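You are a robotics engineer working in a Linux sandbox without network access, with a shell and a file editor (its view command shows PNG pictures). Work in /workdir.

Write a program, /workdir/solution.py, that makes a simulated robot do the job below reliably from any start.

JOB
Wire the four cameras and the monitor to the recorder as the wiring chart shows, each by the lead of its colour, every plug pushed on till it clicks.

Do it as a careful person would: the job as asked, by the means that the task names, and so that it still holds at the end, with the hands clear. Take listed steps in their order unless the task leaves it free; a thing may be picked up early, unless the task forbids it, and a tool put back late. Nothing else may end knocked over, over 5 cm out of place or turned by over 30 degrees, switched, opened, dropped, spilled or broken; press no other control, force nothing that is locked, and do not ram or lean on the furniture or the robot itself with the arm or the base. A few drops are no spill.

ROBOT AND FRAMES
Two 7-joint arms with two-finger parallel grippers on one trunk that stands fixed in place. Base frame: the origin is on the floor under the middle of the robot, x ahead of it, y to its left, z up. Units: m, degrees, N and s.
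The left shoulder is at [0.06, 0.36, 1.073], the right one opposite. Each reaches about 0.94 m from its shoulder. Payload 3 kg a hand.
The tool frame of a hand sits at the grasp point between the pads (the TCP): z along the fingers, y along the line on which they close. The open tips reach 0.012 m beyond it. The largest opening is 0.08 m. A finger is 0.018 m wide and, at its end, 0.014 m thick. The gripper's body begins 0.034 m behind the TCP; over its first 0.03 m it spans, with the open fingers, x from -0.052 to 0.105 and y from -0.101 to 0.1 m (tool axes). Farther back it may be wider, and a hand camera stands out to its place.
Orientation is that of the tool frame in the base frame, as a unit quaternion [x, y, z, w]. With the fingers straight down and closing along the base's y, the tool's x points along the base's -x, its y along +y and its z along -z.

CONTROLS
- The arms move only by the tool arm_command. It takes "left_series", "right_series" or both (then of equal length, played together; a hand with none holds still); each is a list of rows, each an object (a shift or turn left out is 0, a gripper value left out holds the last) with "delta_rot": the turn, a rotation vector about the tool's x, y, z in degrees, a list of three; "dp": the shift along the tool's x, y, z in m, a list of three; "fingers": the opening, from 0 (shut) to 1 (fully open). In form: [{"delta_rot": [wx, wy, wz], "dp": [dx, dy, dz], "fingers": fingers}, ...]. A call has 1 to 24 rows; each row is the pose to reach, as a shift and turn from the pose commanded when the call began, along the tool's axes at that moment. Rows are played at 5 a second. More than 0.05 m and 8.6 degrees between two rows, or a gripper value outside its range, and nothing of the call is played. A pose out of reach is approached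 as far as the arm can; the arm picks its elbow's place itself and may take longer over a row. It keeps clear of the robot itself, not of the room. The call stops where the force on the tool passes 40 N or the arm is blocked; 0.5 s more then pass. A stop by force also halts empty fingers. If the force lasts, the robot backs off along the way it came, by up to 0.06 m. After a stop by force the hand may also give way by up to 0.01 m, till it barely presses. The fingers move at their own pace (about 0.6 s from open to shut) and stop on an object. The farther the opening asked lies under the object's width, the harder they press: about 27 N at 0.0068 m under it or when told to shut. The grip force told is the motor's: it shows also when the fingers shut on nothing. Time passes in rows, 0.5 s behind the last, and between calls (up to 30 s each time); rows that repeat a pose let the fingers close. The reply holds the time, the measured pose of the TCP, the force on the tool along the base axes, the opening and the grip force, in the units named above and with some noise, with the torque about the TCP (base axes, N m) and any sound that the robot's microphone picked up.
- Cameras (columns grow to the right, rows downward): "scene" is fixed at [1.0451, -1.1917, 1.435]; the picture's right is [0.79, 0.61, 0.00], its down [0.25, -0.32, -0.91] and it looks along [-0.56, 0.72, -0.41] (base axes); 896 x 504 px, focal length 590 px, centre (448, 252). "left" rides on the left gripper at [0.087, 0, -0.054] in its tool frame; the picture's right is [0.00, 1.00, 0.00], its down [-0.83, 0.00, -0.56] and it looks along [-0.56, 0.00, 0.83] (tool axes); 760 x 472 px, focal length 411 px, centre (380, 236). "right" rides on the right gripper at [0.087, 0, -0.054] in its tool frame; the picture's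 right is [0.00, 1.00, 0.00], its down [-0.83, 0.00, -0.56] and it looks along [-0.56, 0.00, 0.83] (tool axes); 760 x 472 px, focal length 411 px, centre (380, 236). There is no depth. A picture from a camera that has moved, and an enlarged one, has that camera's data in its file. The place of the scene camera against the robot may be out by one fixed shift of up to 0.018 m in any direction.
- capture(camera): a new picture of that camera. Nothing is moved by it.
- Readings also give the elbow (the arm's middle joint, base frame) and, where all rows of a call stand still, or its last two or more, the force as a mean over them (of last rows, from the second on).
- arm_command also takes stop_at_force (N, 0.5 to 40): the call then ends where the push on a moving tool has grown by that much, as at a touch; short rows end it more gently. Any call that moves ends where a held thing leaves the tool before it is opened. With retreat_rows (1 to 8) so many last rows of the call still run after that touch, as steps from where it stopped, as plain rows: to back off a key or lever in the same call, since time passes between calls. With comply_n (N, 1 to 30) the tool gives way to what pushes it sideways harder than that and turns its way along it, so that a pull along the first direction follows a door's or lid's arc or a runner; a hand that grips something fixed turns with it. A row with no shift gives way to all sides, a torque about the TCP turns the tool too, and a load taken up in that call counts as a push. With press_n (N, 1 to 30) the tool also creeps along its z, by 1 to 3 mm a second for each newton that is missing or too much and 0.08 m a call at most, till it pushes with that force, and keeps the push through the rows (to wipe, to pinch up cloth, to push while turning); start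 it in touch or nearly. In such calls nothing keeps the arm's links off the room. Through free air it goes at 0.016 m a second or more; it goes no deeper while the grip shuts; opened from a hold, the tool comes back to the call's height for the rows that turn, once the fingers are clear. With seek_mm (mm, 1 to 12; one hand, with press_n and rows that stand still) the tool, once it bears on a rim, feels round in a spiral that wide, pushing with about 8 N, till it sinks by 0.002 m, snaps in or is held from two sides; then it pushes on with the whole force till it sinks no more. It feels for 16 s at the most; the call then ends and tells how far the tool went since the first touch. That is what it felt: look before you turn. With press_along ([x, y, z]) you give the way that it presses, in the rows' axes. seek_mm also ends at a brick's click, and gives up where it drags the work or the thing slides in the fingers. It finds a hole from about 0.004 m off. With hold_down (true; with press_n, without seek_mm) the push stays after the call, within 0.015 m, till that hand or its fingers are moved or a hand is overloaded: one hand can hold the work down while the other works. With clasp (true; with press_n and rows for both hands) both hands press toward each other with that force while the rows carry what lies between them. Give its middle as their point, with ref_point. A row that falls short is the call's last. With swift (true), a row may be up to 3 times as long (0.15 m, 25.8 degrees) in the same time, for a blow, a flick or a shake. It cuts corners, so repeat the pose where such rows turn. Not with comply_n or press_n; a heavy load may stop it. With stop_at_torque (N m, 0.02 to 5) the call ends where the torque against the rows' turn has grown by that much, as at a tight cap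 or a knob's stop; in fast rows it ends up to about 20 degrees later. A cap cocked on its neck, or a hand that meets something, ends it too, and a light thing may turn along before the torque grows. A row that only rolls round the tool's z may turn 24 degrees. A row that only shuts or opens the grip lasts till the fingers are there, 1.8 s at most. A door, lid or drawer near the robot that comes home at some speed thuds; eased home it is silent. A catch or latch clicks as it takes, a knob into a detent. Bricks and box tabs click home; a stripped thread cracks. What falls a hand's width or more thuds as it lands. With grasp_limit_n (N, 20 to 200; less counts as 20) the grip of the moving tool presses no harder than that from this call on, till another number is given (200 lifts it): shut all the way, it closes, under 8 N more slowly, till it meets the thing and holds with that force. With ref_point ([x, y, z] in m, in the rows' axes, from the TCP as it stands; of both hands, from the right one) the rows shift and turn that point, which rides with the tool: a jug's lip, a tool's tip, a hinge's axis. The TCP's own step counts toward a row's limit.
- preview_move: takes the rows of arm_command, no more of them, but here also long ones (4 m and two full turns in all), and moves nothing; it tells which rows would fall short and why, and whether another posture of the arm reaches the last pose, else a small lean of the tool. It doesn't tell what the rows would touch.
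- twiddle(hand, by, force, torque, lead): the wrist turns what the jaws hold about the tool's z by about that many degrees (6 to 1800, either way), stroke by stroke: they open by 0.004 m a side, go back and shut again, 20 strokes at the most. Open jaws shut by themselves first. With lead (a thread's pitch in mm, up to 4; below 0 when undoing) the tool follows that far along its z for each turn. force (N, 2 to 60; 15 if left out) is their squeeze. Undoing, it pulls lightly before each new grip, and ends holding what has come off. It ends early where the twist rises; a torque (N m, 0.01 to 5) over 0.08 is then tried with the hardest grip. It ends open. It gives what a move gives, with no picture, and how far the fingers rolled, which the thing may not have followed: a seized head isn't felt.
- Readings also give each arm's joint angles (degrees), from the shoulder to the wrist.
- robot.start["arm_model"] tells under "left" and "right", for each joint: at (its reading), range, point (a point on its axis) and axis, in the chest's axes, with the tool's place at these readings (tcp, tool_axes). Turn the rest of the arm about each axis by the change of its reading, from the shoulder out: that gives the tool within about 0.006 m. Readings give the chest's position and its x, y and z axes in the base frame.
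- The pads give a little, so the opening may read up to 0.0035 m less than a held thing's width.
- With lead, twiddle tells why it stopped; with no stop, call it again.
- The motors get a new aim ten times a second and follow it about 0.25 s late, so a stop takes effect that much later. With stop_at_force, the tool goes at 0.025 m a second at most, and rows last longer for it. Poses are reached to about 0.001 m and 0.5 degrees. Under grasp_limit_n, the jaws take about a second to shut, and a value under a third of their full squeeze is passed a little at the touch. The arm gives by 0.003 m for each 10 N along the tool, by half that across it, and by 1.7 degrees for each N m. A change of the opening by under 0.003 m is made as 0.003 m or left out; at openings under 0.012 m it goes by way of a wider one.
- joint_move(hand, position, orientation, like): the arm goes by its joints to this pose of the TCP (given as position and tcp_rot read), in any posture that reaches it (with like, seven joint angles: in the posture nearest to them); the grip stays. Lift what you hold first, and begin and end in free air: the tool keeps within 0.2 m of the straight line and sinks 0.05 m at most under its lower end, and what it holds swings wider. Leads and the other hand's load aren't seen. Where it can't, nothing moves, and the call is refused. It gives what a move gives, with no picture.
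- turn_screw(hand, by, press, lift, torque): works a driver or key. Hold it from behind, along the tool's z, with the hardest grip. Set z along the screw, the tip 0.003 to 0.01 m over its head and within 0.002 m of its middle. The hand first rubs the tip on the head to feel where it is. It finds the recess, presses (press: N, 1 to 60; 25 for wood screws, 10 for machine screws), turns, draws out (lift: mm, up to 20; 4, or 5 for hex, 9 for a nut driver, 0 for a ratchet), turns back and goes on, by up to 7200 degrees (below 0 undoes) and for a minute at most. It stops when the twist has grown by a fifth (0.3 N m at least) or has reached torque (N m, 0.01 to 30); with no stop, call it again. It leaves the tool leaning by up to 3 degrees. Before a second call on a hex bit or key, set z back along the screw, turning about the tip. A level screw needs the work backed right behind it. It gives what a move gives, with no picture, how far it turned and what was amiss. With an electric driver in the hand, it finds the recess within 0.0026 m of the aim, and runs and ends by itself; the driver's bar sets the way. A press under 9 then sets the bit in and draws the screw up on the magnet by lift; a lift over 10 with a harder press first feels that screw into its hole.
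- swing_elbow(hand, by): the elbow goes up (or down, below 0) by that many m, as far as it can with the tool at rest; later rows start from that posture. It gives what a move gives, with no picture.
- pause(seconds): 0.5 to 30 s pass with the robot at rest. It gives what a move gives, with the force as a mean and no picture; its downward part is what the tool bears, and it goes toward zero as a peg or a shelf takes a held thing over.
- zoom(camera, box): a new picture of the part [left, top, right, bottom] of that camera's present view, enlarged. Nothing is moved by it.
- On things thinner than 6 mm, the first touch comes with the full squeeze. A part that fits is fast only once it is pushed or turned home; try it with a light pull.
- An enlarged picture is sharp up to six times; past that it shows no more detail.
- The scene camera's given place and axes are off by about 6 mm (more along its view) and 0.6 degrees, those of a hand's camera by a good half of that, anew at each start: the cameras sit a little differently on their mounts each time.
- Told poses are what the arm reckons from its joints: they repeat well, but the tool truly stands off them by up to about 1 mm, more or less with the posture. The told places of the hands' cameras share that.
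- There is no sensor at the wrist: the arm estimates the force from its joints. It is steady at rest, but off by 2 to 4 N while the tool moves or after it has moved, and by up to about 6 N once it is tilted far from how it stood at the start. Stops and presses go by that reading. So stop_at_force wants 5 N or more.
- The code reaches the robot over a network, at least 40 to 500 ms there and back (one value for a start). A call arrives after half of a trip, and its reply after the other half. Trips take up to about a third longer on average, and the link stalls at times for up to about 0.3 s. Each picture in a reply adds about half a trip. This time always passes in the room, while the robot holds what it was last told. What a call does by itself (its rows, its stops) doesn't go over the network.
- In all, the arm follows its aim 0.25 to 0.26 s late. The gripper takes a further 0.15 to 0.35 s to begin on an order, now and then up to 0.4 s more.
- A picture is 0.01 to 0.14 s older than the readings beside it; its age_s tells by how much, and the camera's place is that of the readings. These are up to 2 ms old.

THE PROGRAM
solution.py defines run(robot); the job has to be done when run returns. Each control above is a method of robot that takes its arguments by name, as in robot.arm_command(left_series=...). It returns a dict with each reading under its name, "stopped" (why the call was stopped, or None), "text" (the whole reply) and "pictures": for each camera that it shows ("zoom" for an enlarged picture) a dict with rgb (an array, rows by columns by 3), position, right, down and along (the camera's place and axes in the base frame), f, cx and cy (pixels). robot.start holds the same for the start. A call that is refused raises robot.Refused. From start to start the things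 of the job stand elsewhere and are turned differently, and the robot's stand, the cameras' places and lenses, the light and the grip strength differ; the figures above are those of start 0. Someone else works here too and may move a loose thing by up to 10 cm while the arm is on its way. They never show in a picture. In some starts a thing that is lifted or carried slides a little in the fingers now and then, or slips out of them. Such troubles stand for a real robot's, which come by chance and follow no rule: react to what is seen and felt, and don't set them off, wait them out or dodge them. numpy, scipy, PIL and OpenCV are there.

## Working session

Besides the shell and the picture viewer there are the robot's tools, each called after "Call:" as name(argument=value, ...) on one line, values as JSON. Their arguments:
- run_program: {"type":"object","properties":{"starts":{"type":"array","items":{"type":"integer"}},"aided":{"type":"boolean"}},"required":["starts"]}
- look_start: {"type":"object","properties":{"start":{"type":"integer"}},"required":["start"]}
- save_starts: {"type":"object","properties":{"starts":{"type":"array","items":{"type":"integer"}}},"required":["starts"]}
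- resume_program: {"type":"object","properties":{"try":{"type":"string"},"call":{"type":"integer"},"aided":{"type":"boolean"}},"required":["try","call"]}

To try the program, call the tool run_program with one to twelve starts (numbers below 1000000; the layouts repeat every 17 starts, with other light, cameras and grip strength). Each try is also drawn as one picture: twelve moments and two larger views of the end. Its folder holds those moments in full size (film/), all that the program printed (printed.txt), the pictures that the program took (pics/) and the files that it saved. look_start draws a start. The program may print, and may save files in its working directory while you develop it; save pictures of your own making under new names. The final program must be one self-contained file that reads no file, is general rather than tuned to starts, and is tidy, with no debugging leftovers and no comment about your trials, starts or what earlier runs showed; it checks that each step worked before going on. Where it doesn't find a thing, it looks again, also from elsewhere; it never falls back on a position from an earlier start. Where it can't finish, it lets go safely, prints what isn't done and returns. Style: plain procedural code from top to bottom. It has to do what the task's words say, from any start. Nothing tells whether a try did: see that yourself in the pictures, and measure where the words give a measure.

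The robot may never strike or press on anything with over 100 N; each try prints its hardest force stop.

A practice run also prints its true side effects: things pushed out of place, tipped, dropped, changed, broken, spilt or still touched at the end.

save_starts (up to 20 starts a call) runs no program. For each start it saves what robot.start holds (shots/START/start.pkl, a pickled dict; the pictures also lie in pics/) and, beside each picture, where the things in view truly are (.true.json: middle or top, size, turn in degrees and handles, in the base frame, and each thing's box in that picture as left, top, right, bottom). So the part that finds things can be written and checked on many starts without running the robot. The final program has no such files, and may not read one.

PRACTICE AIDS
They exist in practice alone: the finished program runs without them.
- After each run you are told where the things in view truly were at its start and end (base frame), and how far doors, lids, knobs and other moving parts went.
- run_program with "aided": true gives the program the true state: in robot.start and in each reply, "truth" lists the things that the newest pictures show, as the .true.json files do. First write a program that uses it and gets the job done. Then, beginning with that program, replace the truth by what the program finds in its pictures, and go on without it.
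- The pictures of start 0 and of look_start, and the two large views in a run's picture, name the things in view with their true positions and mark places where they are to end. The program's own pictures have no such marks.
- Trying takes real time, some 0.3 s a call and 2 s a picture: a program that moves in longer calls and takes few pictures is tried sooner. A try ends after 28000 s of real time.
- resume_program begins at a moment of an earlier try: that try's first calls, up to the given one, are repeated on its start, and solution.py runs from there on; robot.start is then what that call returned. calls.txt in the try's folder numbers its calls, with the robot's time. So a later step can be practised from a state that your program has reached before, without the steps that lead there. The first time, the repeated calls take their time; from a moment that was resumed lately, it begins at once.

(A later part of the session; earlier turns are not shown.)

View /workdir/tmp/m0.png

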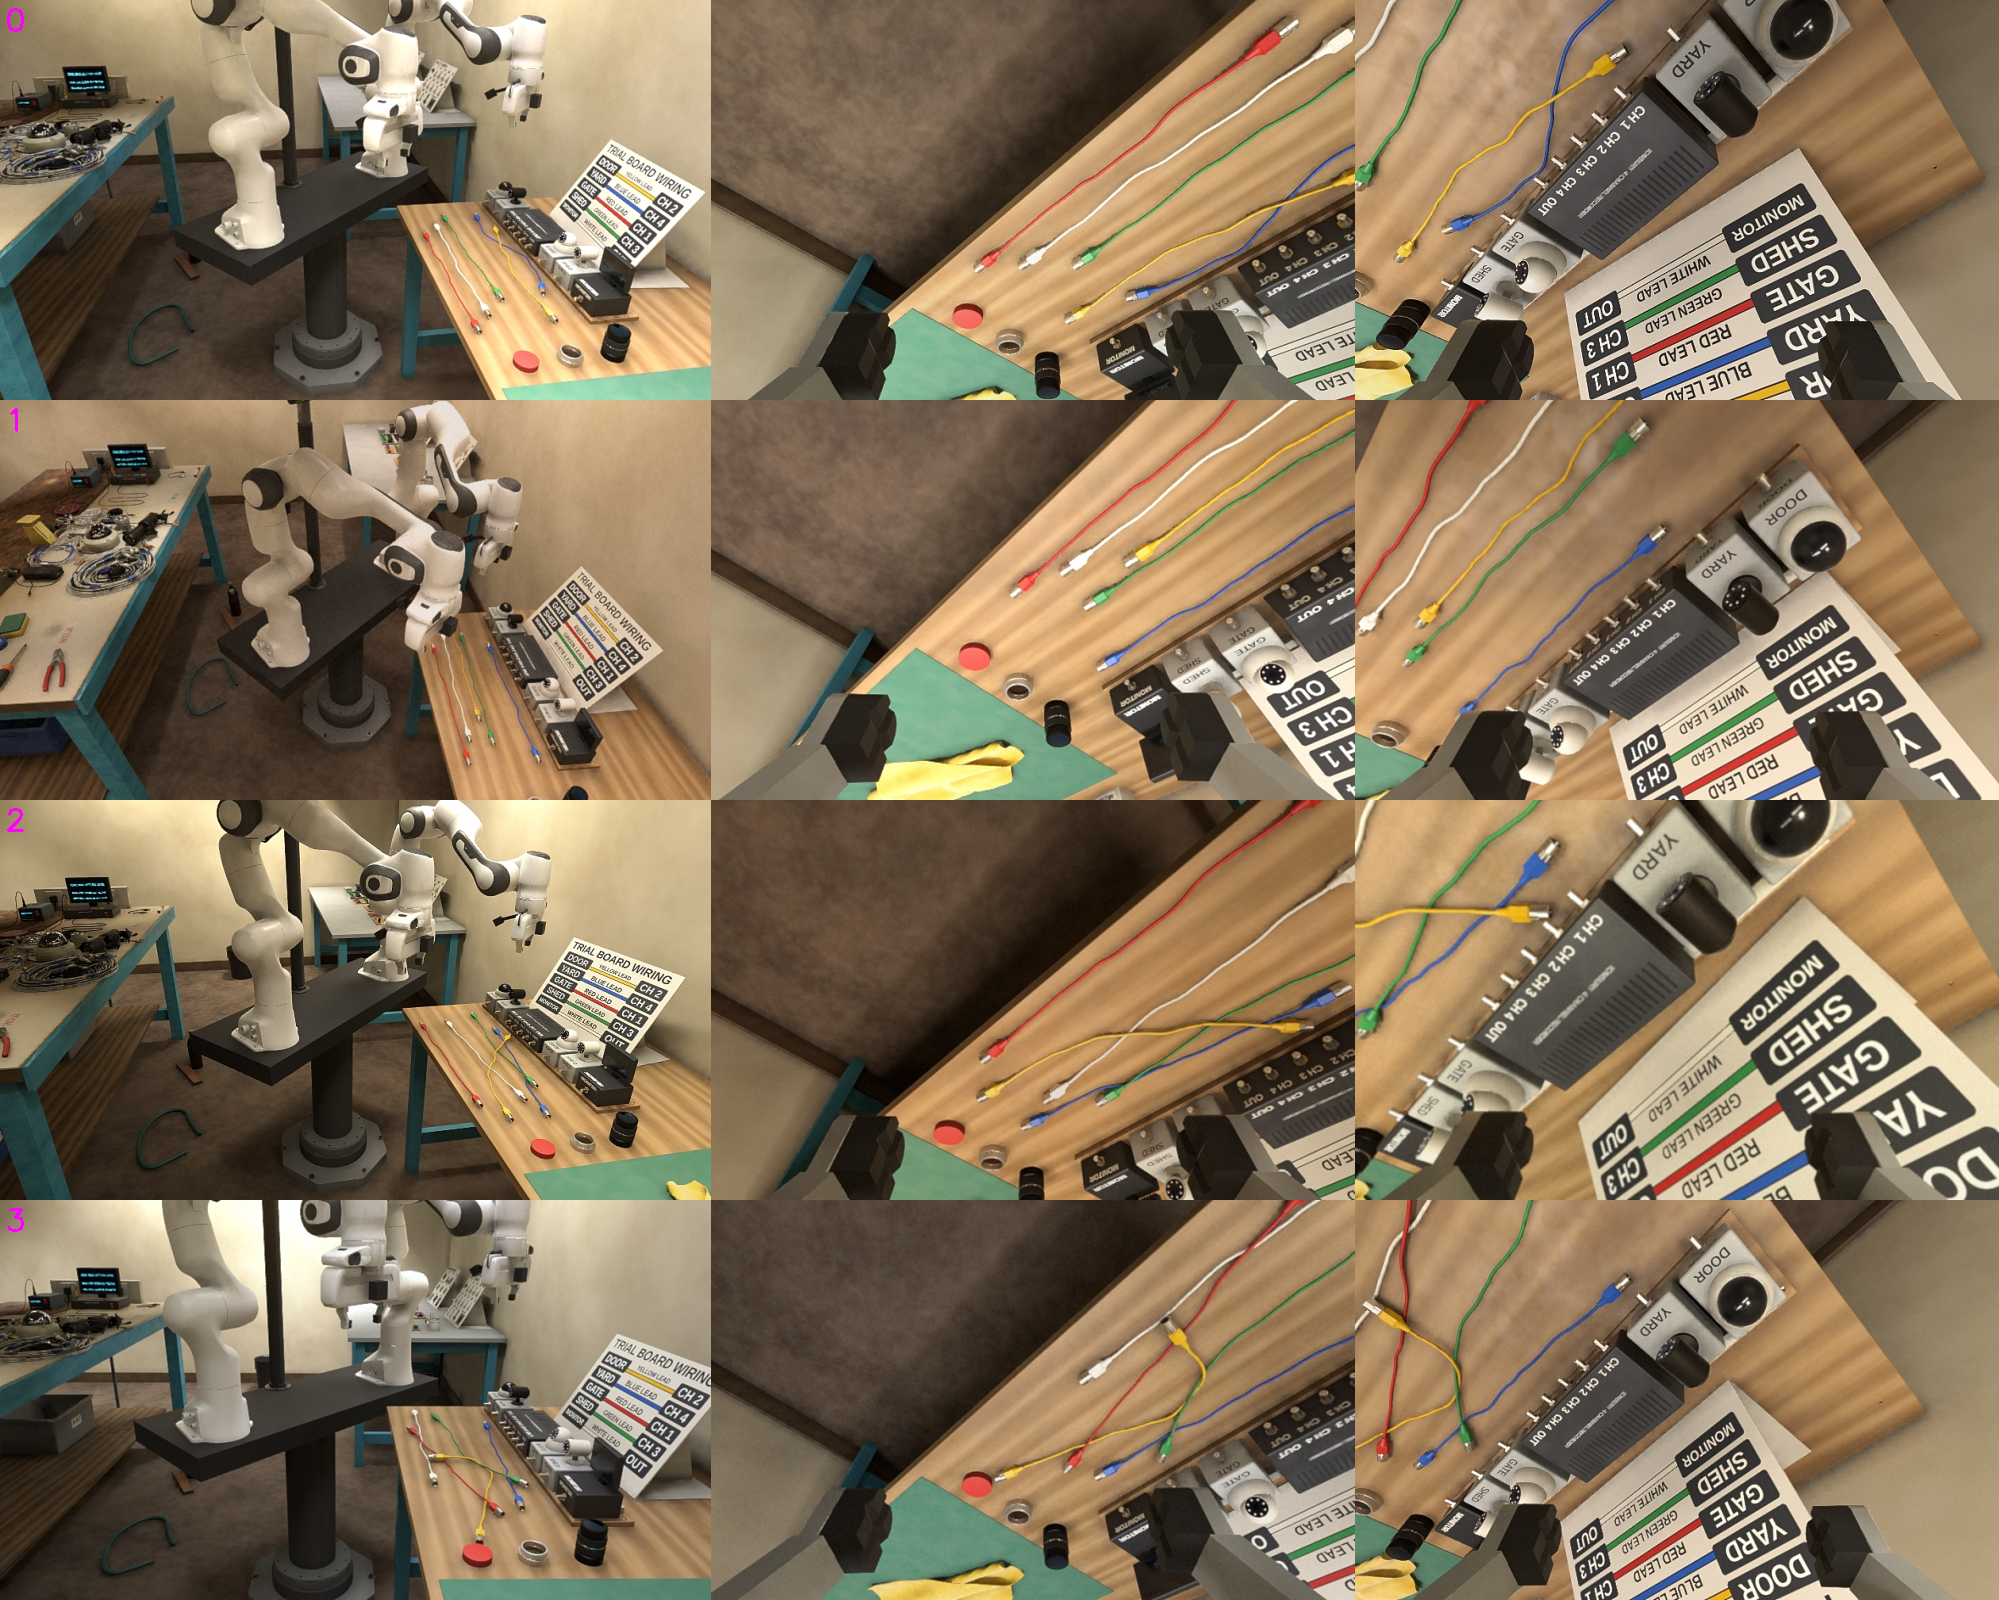

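View /workdir/tmp/m1.png

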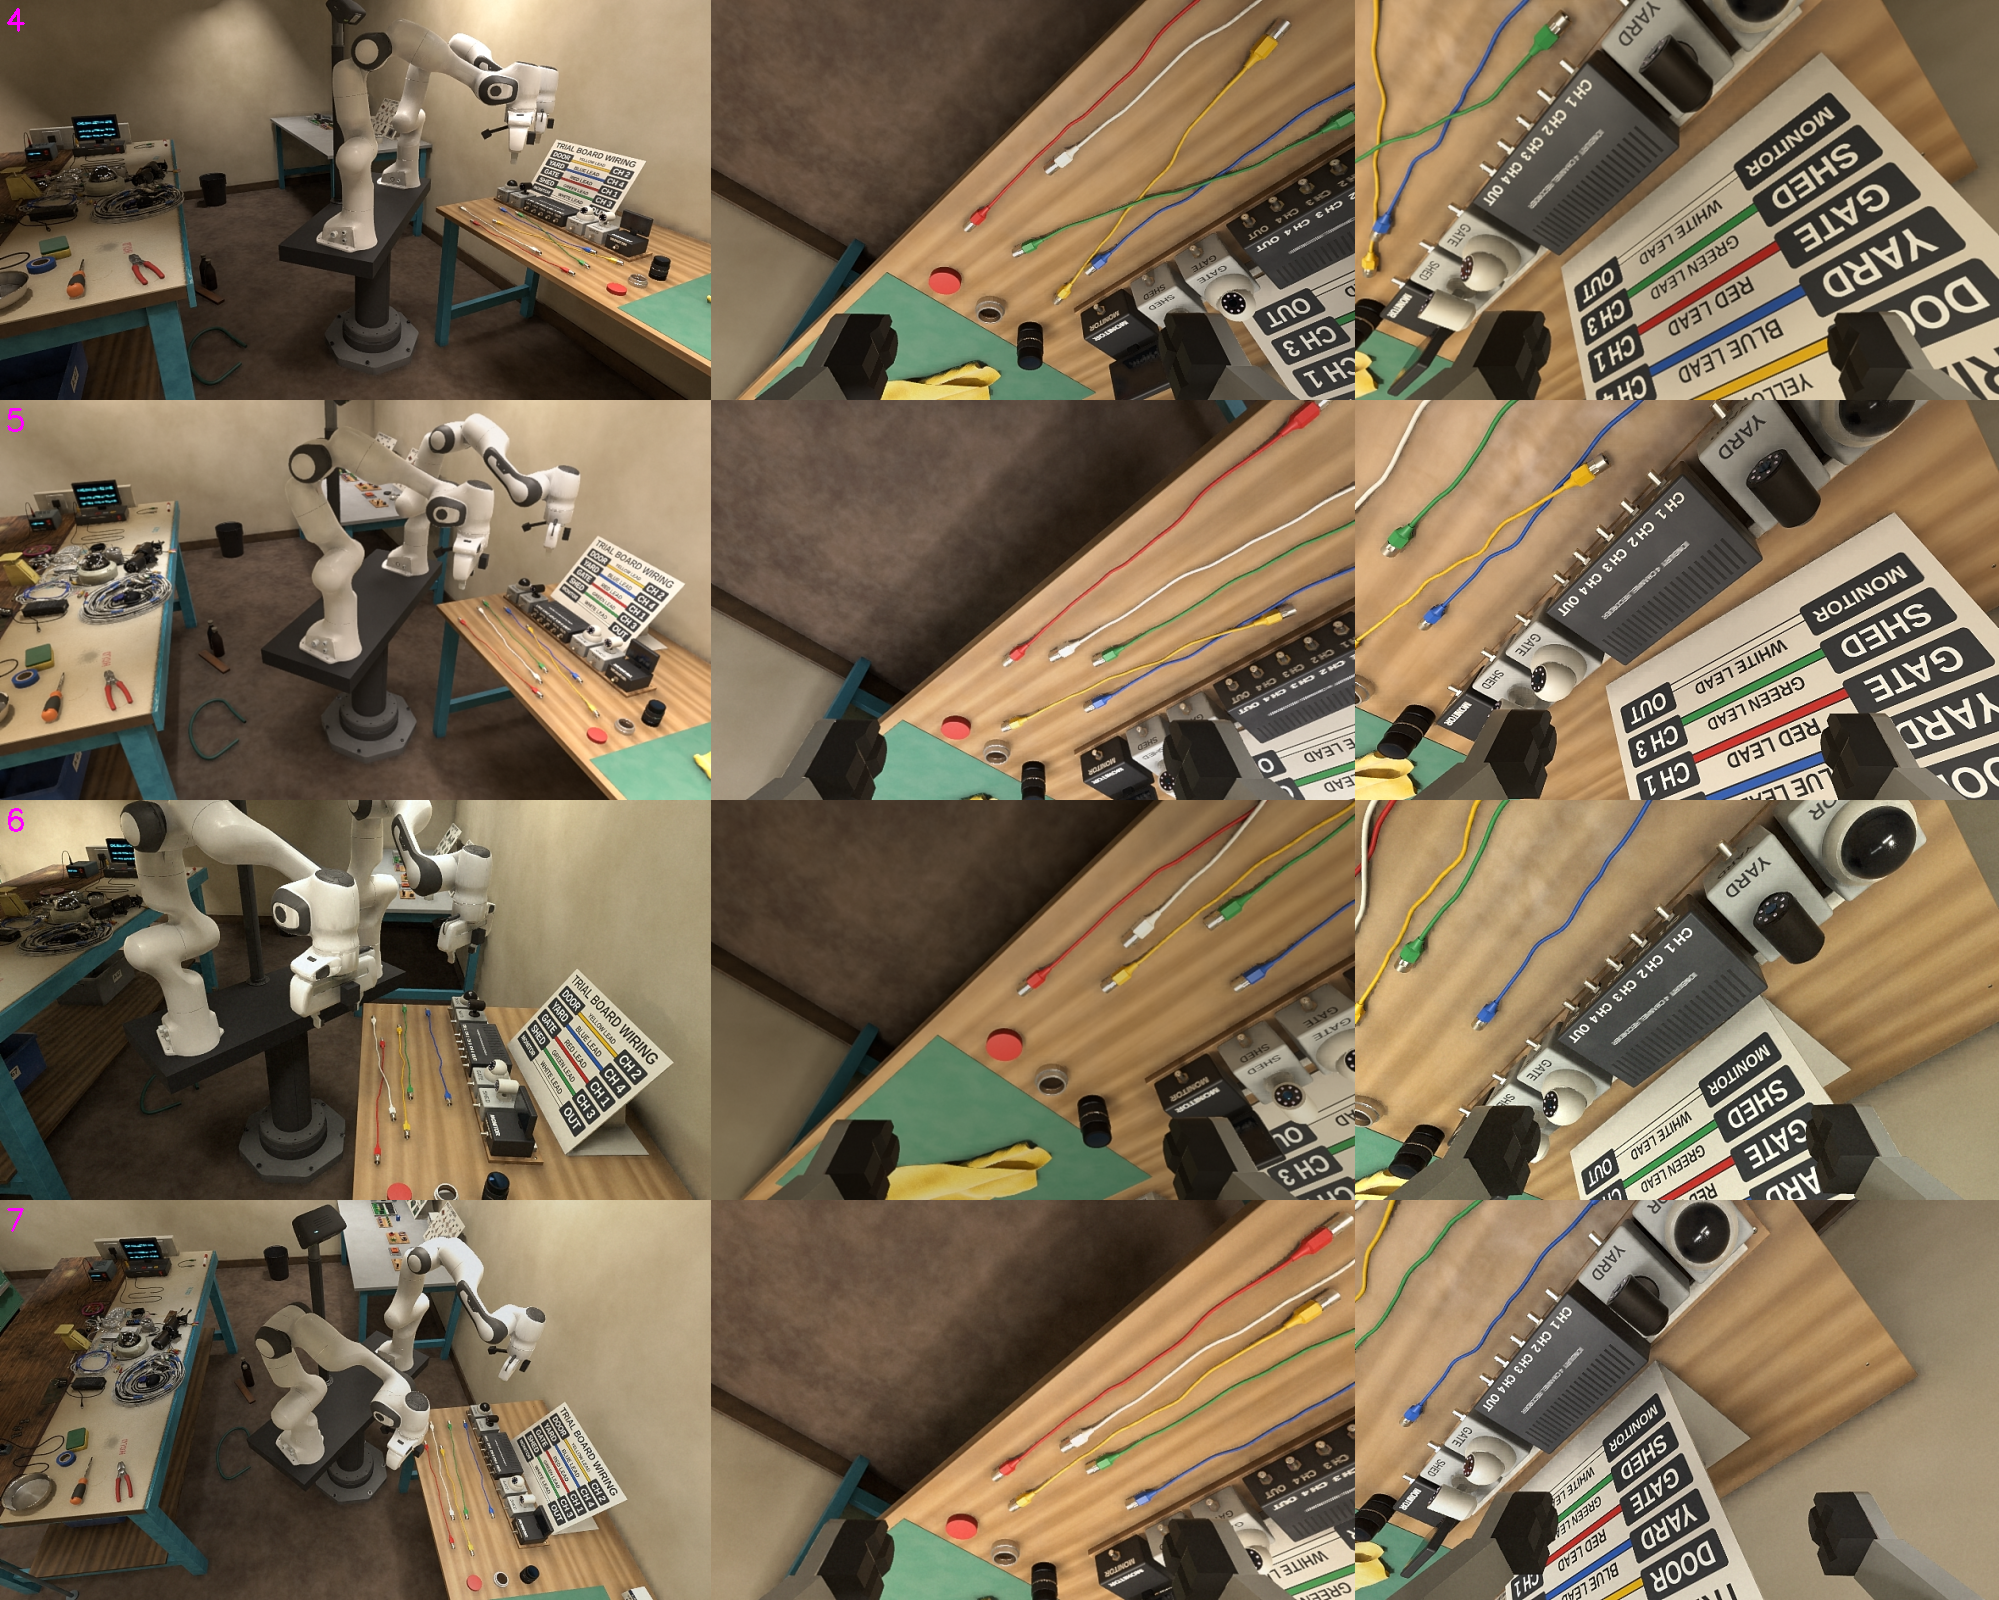

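View /workdir/tmp/m2.png

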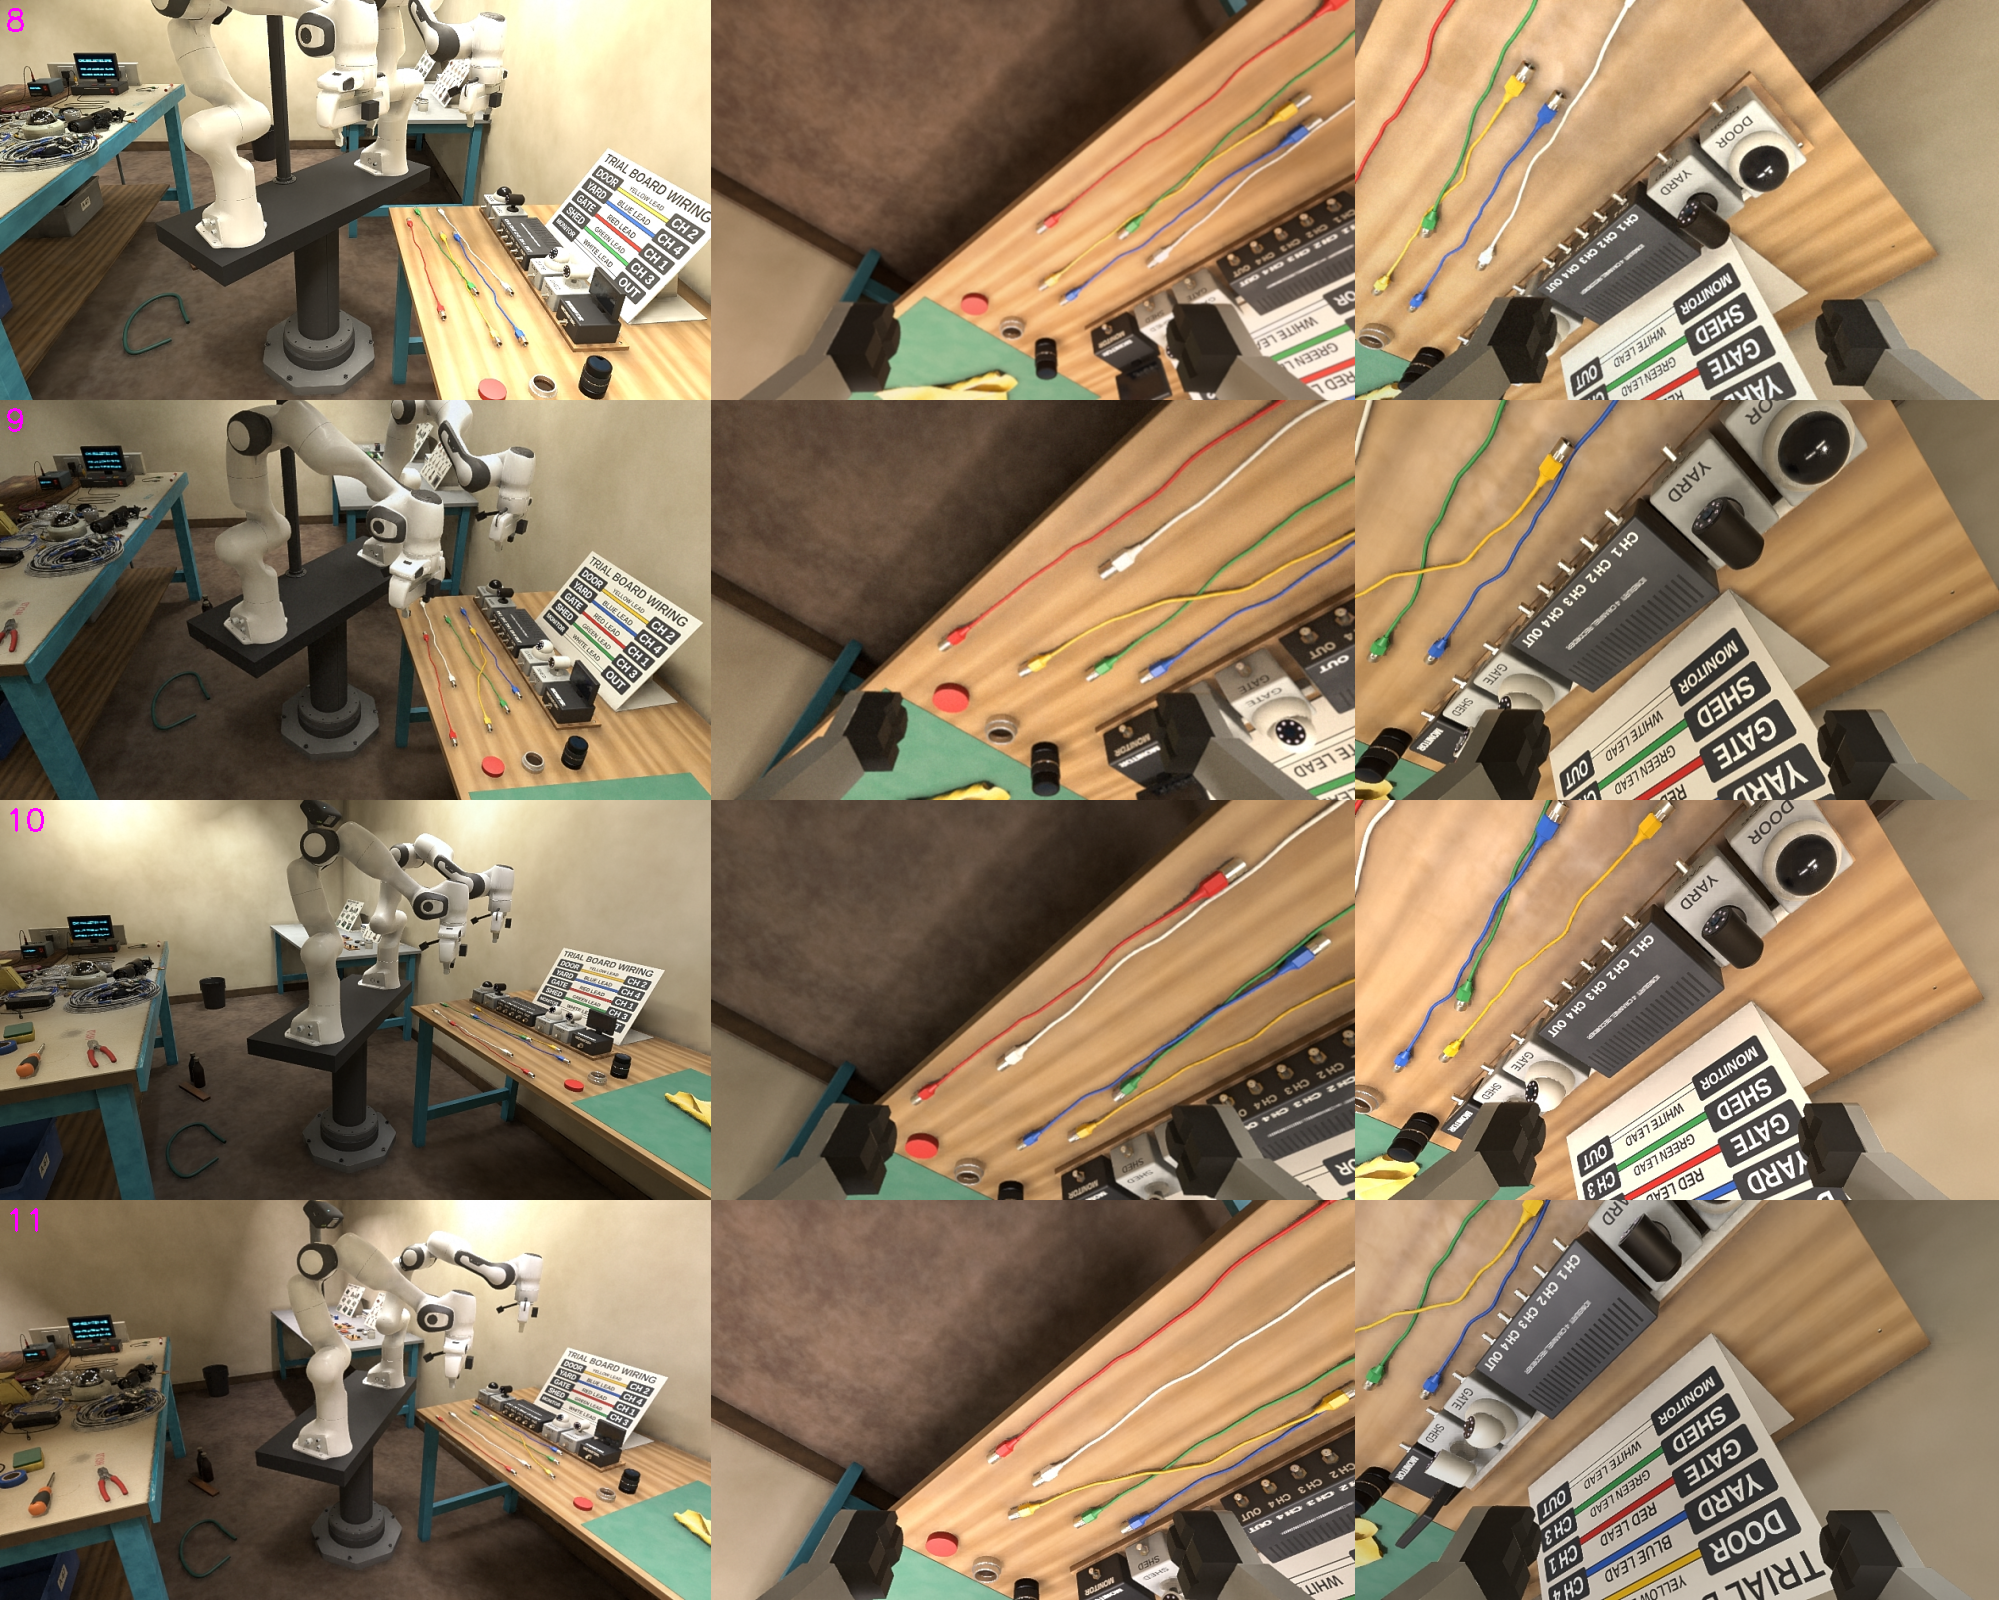

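View /workdir/tmp/m3.png

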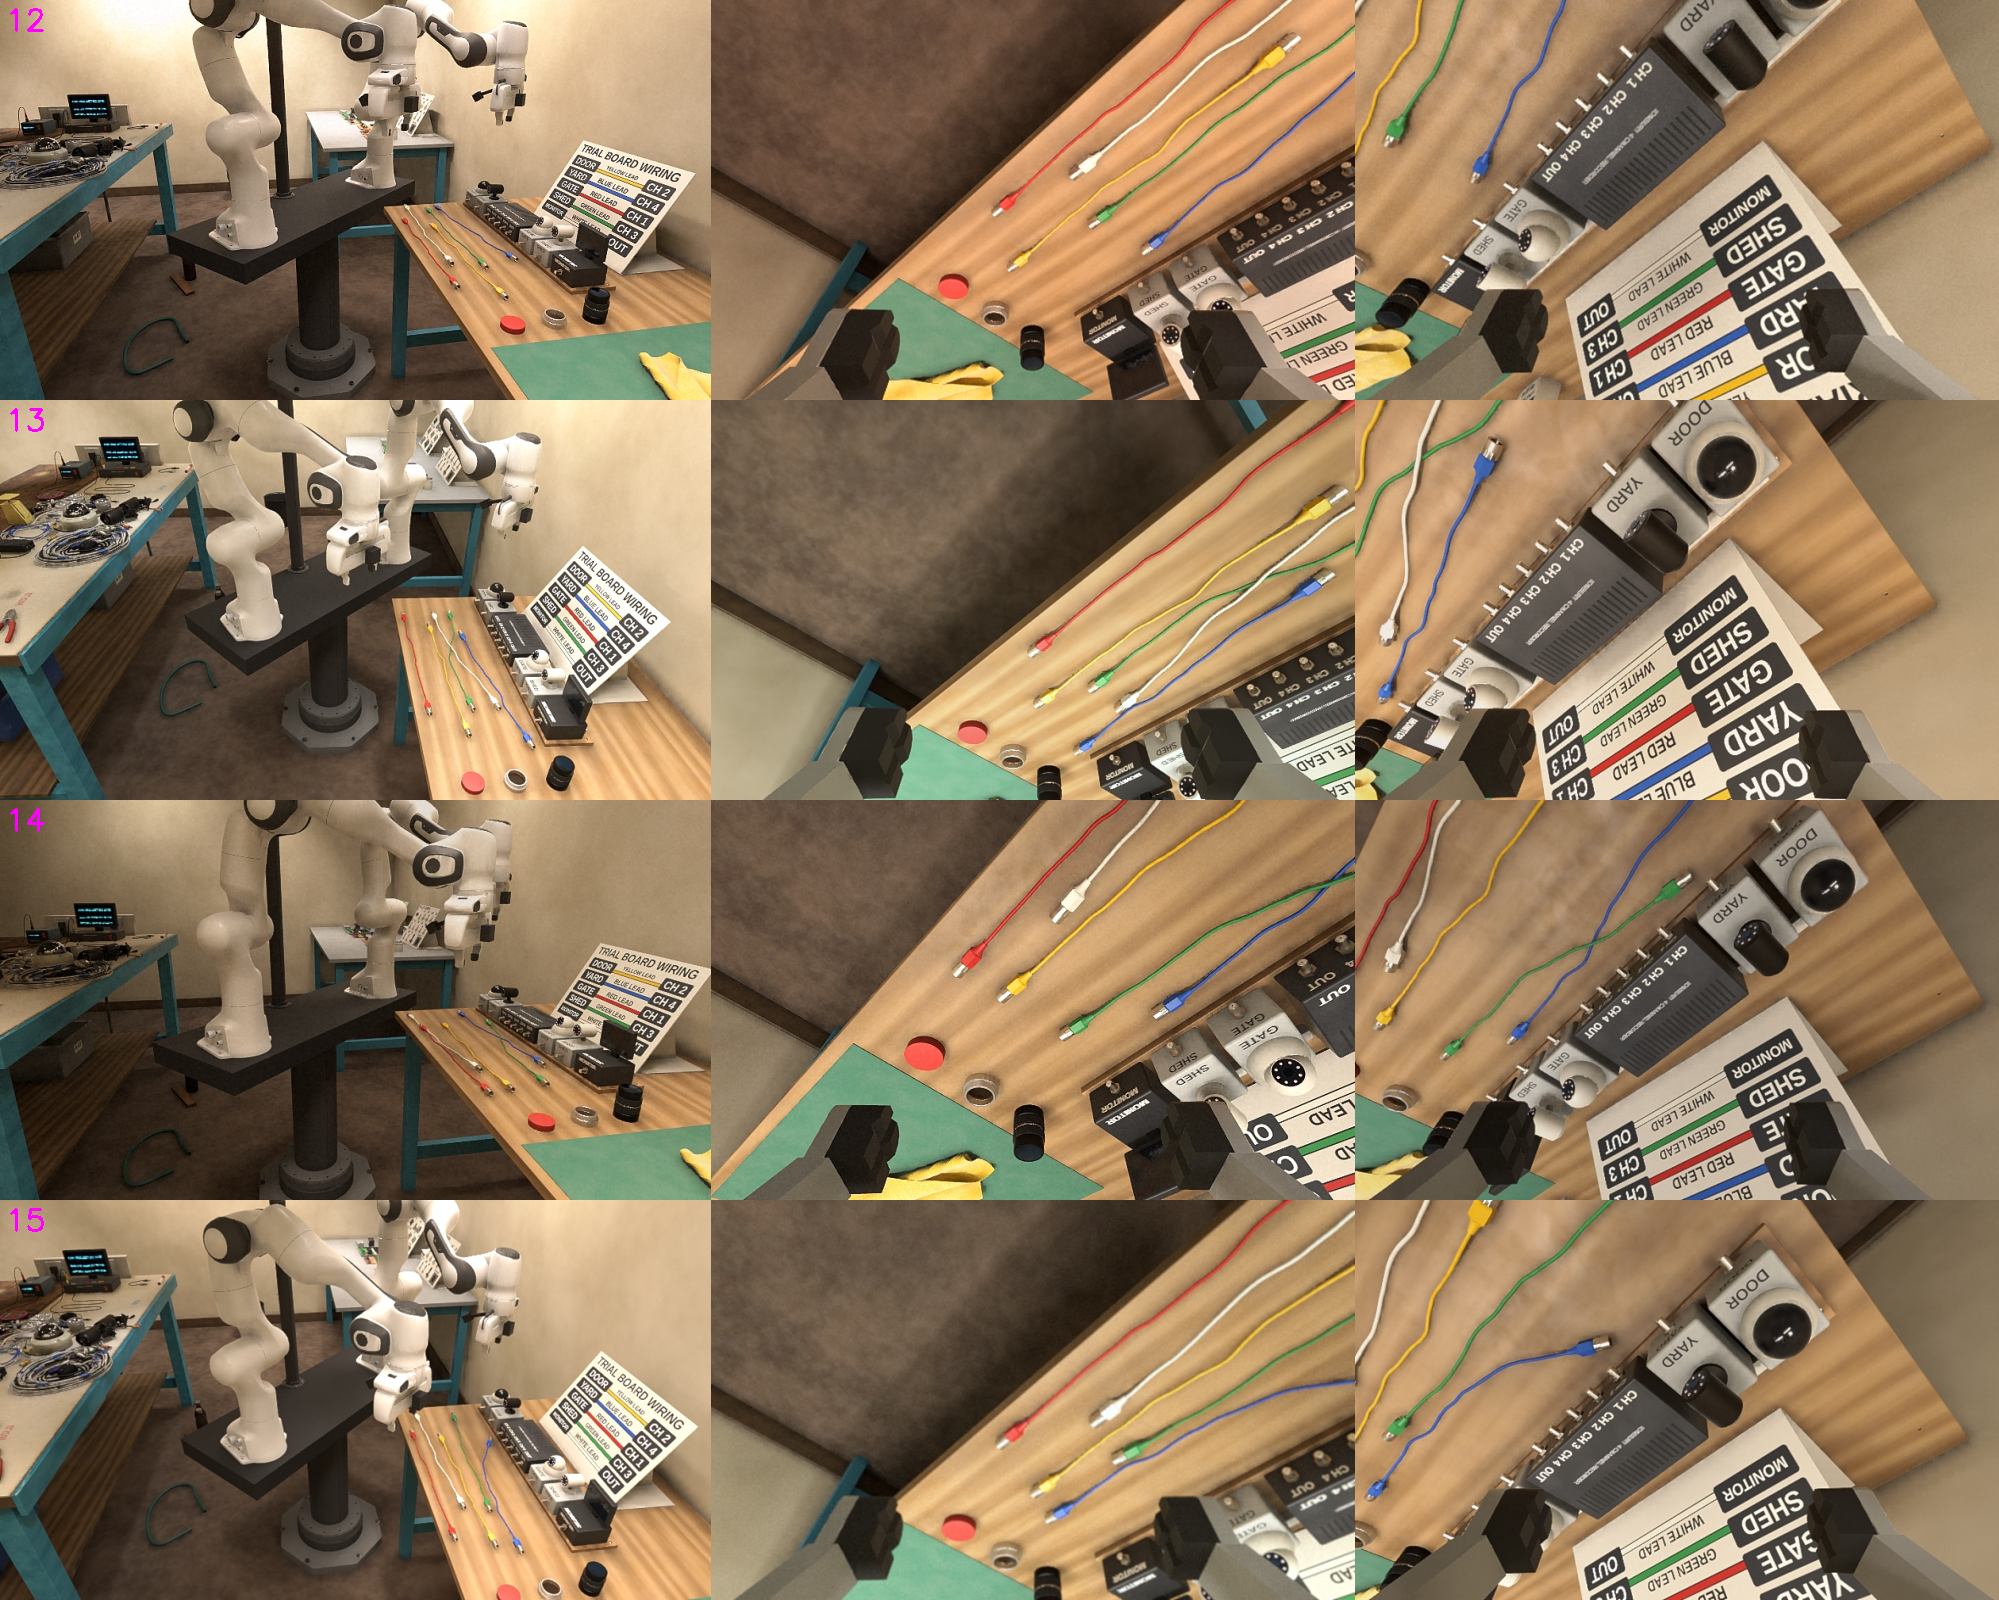

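```bash
cd /workdir; cat > solution.py <<'E'
import numpy as np, time, pickle
from scipy.spatial.transform import Rotation as Rot

def pose_of(r, hand):
    return np.array(r[hand+'_position']), Rot.from_quat(r[hand+'_tcp_rot']).as_matrix()

def rows_to(p0,R0,p1,R1,step=0.04,deg=8.0):
    dp=R0.T@(p1-p0); rv=Rot.from_matrix(R0.T@R1).as_rotvec(degrees=True)
    n=int(max(1,np.ceil(np.linalg.norm(dp)/step),np.ceil(np.linalg.norm(rv)/deg)))
    return [dict(dp=(dp*k/n).tolist(),delta_rot=(rv*k/n).tolist()) for k in range(1,n+1)]

def tool(yaw,tilt=0):
    R=Rot.from_euler('z',yaw,degrees=True)*Rot.from_euler('y',-tilt,degrees=True)*Rot.from_quat([0,1,0,0])
    return R.as_matrix()

def run(robot):
    r=robot.start
    def go(hand,p,R):
        nonlocal r
        p0,R0=pose_of(r,hand)
        rows=rows_to(p0,R0,np.array(p),R)
        t=time.time()
        r=robot.arm_command(**{hand+'_series':rows})
        print(hand,p,len(rows),'real',time.time()-t,list(r.keys()),list(r['pictures'].keys()))
        print(r['text'])
    def cap(c):
        t=time.time()
        x=robot.capture(camera=c); print('cap',time.time()-t,x['text'],list(x.keys()))
    z=robot.zoom(camera='scene',box=[570,40,730,180]); print(z['text'], {k:v for k,v in z['pictures']['zoom'].items() if k!='rgb'})
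    z=robot.zoom(camera='scene',box=[400,40,560,220])
    z=robot.zoom(camera='scene',box=[690,270,840,420])
    go('left',[0.56,0.16,0.92],tool(45)); cap('left')
    go('left',[0.60,0.08,0.86],tool(45)); cap('left')
    z=robot.zoom(camera='left',box=[280,180,480,320]); print(z['text'], {k:v for k,v in z['pictures']['zoom'].items() if k!='rgb'})
    go('left',[0.59,0.09,0.82],tool(45)); cap('left')
    z=robot.zoom(camera='left',box=[280,180,480,320])
    go('left',[0.52,0.18,0.82],tool(45)); cap('left')
    go('left',[0.45,0.3,1.0],tool(45))
    go('right',[0.70,-0.05,0.90],tool(45)); cap('right')
    go('right',[0.78,-0.15,0.88],tool(45,10)); cap('right')
    go('right',[0.68,-0.02,0.82],tool(45)); cap('right')
    z=robot.zoom(camera='scene',box=[540,170,760,400])
    go('right',[0.755,-0.354,0.85],tool(-45)); cap('right')
    go('right',[0.755,-0.354,0.79],tool(-45)); cap('right')
    z=robot.zoom(camera='right',box=[280,180,480,320])
    z=robot.zoom(camera='scene',box=[520,270,680,430])
    go('right',[0.755,-0.354,0.79],tool(45)); cap('right')
    z=robot.zoom(camera='right',box=[280,180,480,320])
    z=robot.zoom(camera='scene',box=[520,270,680,430])
    print(robot.preview_move(right_series=[dict(dp=[-0.3,0,0])])['text'])
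E
```

```text
(no output)
```

Call:
run_program(starts=[0], aided=true)

```text
start 0: the program ran to its end; ended at 29 s after 32 calls; force stops 0; side effects: none; picture: runs/002_start0/film.png
truly, at the start (base frame, m): yellow patch lead middle [0.734, -0.061, 0.744]; yellow patch plug middle [0.614, 0.11, 0.748], turned -125.0 degrees; yellow patch plug middle [0.876, -0.214, 0.748], turned 31.0 degrees; blue patch lead middle [0.688, 0.026, 0.743]; blue patch plug middle [0.532, 0.156, 0.748], turned 17.0 degrees; blue patch plug middle [0.827, -0.118, 0.748], turned 5.0 degrees; red patch lead middle [0.608, -0.204, 0.743]; red patch plug middle [0.46, -0.055, 0.748], turned 35.0 degrees; red patch plug middle [0.755, -0.354, 0.748], turned 35.0 degrees; green patch lead middle [0.6, -0.062, 0.743]; green patch plug middle [0.451, 0.086, 0.748], turned 38.0 degrees; green patch plug middle [0.749, -0.21, 0.748], turned 38.0 degrees; white patch lead middle [0.604, -0.137, 0.743]; white patch plug middle [0.459, 0.015, 0.748], turned 36.0 degrees; white patch plug middle [0.749, -0.289, 0.748], turned 36.0 degrees; wiring chart middle [0.918, 0.224, 0.873], turned -52.0 degrees
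truly, at the end (base frame, m): yellow patch lead middle [0.734, -0.061, 0.744]; yellow patch plug middle [0.614, 0.11, 0.748], turned -125.0 degrees; yellow patch plug middle [0.876, -0.214, 0.748], turned 31.0 degrees; blue patch lead middle [0.688, 0.026, 0.743]; blue patch plug middle [0.532, 0.156, 0.748], turned 17.0 degrees; blue patch plug middle [0.827, -0.118, 0.748], turned 5.0 degrees; red patch lead middle [0.608, -0.204, 0.743]; red patch plug middle [0.46, -0.055, 0.748], turned 35.0 degrees; red patch plug middle [0.755, -0.354, 0.748], turned 35.0 degrees; green patch lead middle [0.6, -0.062, 0.743]; white patch lead middle [0.604, -0.137, 0.743]; white patch plug middle [0.749, -0.289, 0.748], turned 36.0 degrees; red cap middle [0.882, -0.397, 0.747], turned 135.0 degrees; silver filter middle [0.95, -0.33, 0.751], turned 135.0 degrees; zoom lens middle [1.017, -0.263, 0.773], turned -45.0 degrees
t_elbow', "right joints allow a turn about the tool's z of", 'chest position', 'chest axes', 'truth', 'pictures'] []
time: 23.4
left_position: [0.45, 0.2994, 1.0]
left_tcp_rot: [-0.383, 0.924, 0.002, -0.001]
left_contact_force: [0.3, -1.0, 0.0]
left_torque: [0.33, 0.22, 0.04]
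left_gripper_width: 0.0799
left_grip_force: 0.1
left_joint angles: [9.0, -21.0, -0.1, 152.2, -0.2, 49.1, 54.0]
left_elbow: [0.024, 0.3658, 1.398]
right_position: [0.7551, -0.3546, 0.791]
right_tcp_rot: [0.383, 0.924, 0.002, 0.001]
right_contact_force: [0.0, -0.1, 1.4]
right_torque: [0.03, 0.07, 0.03]
right_gripper_width: 0.0799
right_grip_force: 0.1
right_joint angles: [7.3, 47.5, -8.0, 90.6, 8.8, 42.3, 40.5]
right_elbow: [0.3469, -0.3351, 1.2261]
right joints allow a turn about the tool's z of: [100.0, -280.0]
chest position: [-0.0, -0.0001, 1.073]
chest axes: [[1.0, 0.0, -0.0001], [0.0, 1.0, 0.0], [0.0001, 0.0, 1.0]]
cap 0.8965046405792236 taken ['stopped', 'text', 'taken', 'truth', 'pictures']
right [0.755, -0.354, 0.79] 12 real 2.735058307647705 ['stopped', 'text', 'time', 'left_position', 'left_tcp_rot', 'left_contact_force', 'left_torque', 'left_gripper_width', 'left_grip_force', 'left_joint angles', 'left_elbow', 'right_position', 'right_tcp_rot', 'right_contact_force', 'right_torque', 'right_gripper_width', 'right_grip_force', 'right_joint angles', 'right_elbow', "right joints allow a turn about the tool's z of", 'chest position', 'chest axes', 'truth', 'pictures'] []
time: 27.6
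left_position: [0.4499, 0.2993, 1.0]
left_tcp_rot: [-0.383, 0.924, 0.002, -0.001]
left_contact_force: [0.1, -0.6, -0.6]
left_torque: [0.25, -0.01, 0.0]
left_gripper_width: 0.0799
left_grip_force: 0.0
left_joint angles: [9.0, -21.0, -0.1, 152.1, -0.2, 49.1, 54.0]
left_elbow: [0.024, 0.3658, 1.398]
right_position: [0.7552, -0.3539, 0.7895]
right_tcp_rot: [-0.383, 0.924, -0.004, -0.005]
right_contact_force: [1.0, -1.4, 0.6]
right_torque: [0.12, 0.13, 0.06]
right_gripper_width: 0.0799
right_grip_force: 0.1
right_joint angles: [-6.6, 48.0, 8.4, 90.0, -10.2, 43.1, -38.5]
right_elbow: [0.3489, -0.3809, 1.2239]
right joints allow a turn about the tool's z of: [190.0, -190.0]
chest position: [-0.0001, -0.0002, 1.073]
chest axes: [[1.0, 0.0, 0.0], [0.0, 1.0, 0.0001], [0.0, -0.0001, 1.0]]
cap 0.7705745697021484 taken ['stopped', 'text', 'taken', 'truth', 'pictures']
right hand would fall short: row 1 (row 1: the arm is stretched; short by 0.159 m and 0.0 degrees; no clear posture reaches the last pose from here)
```

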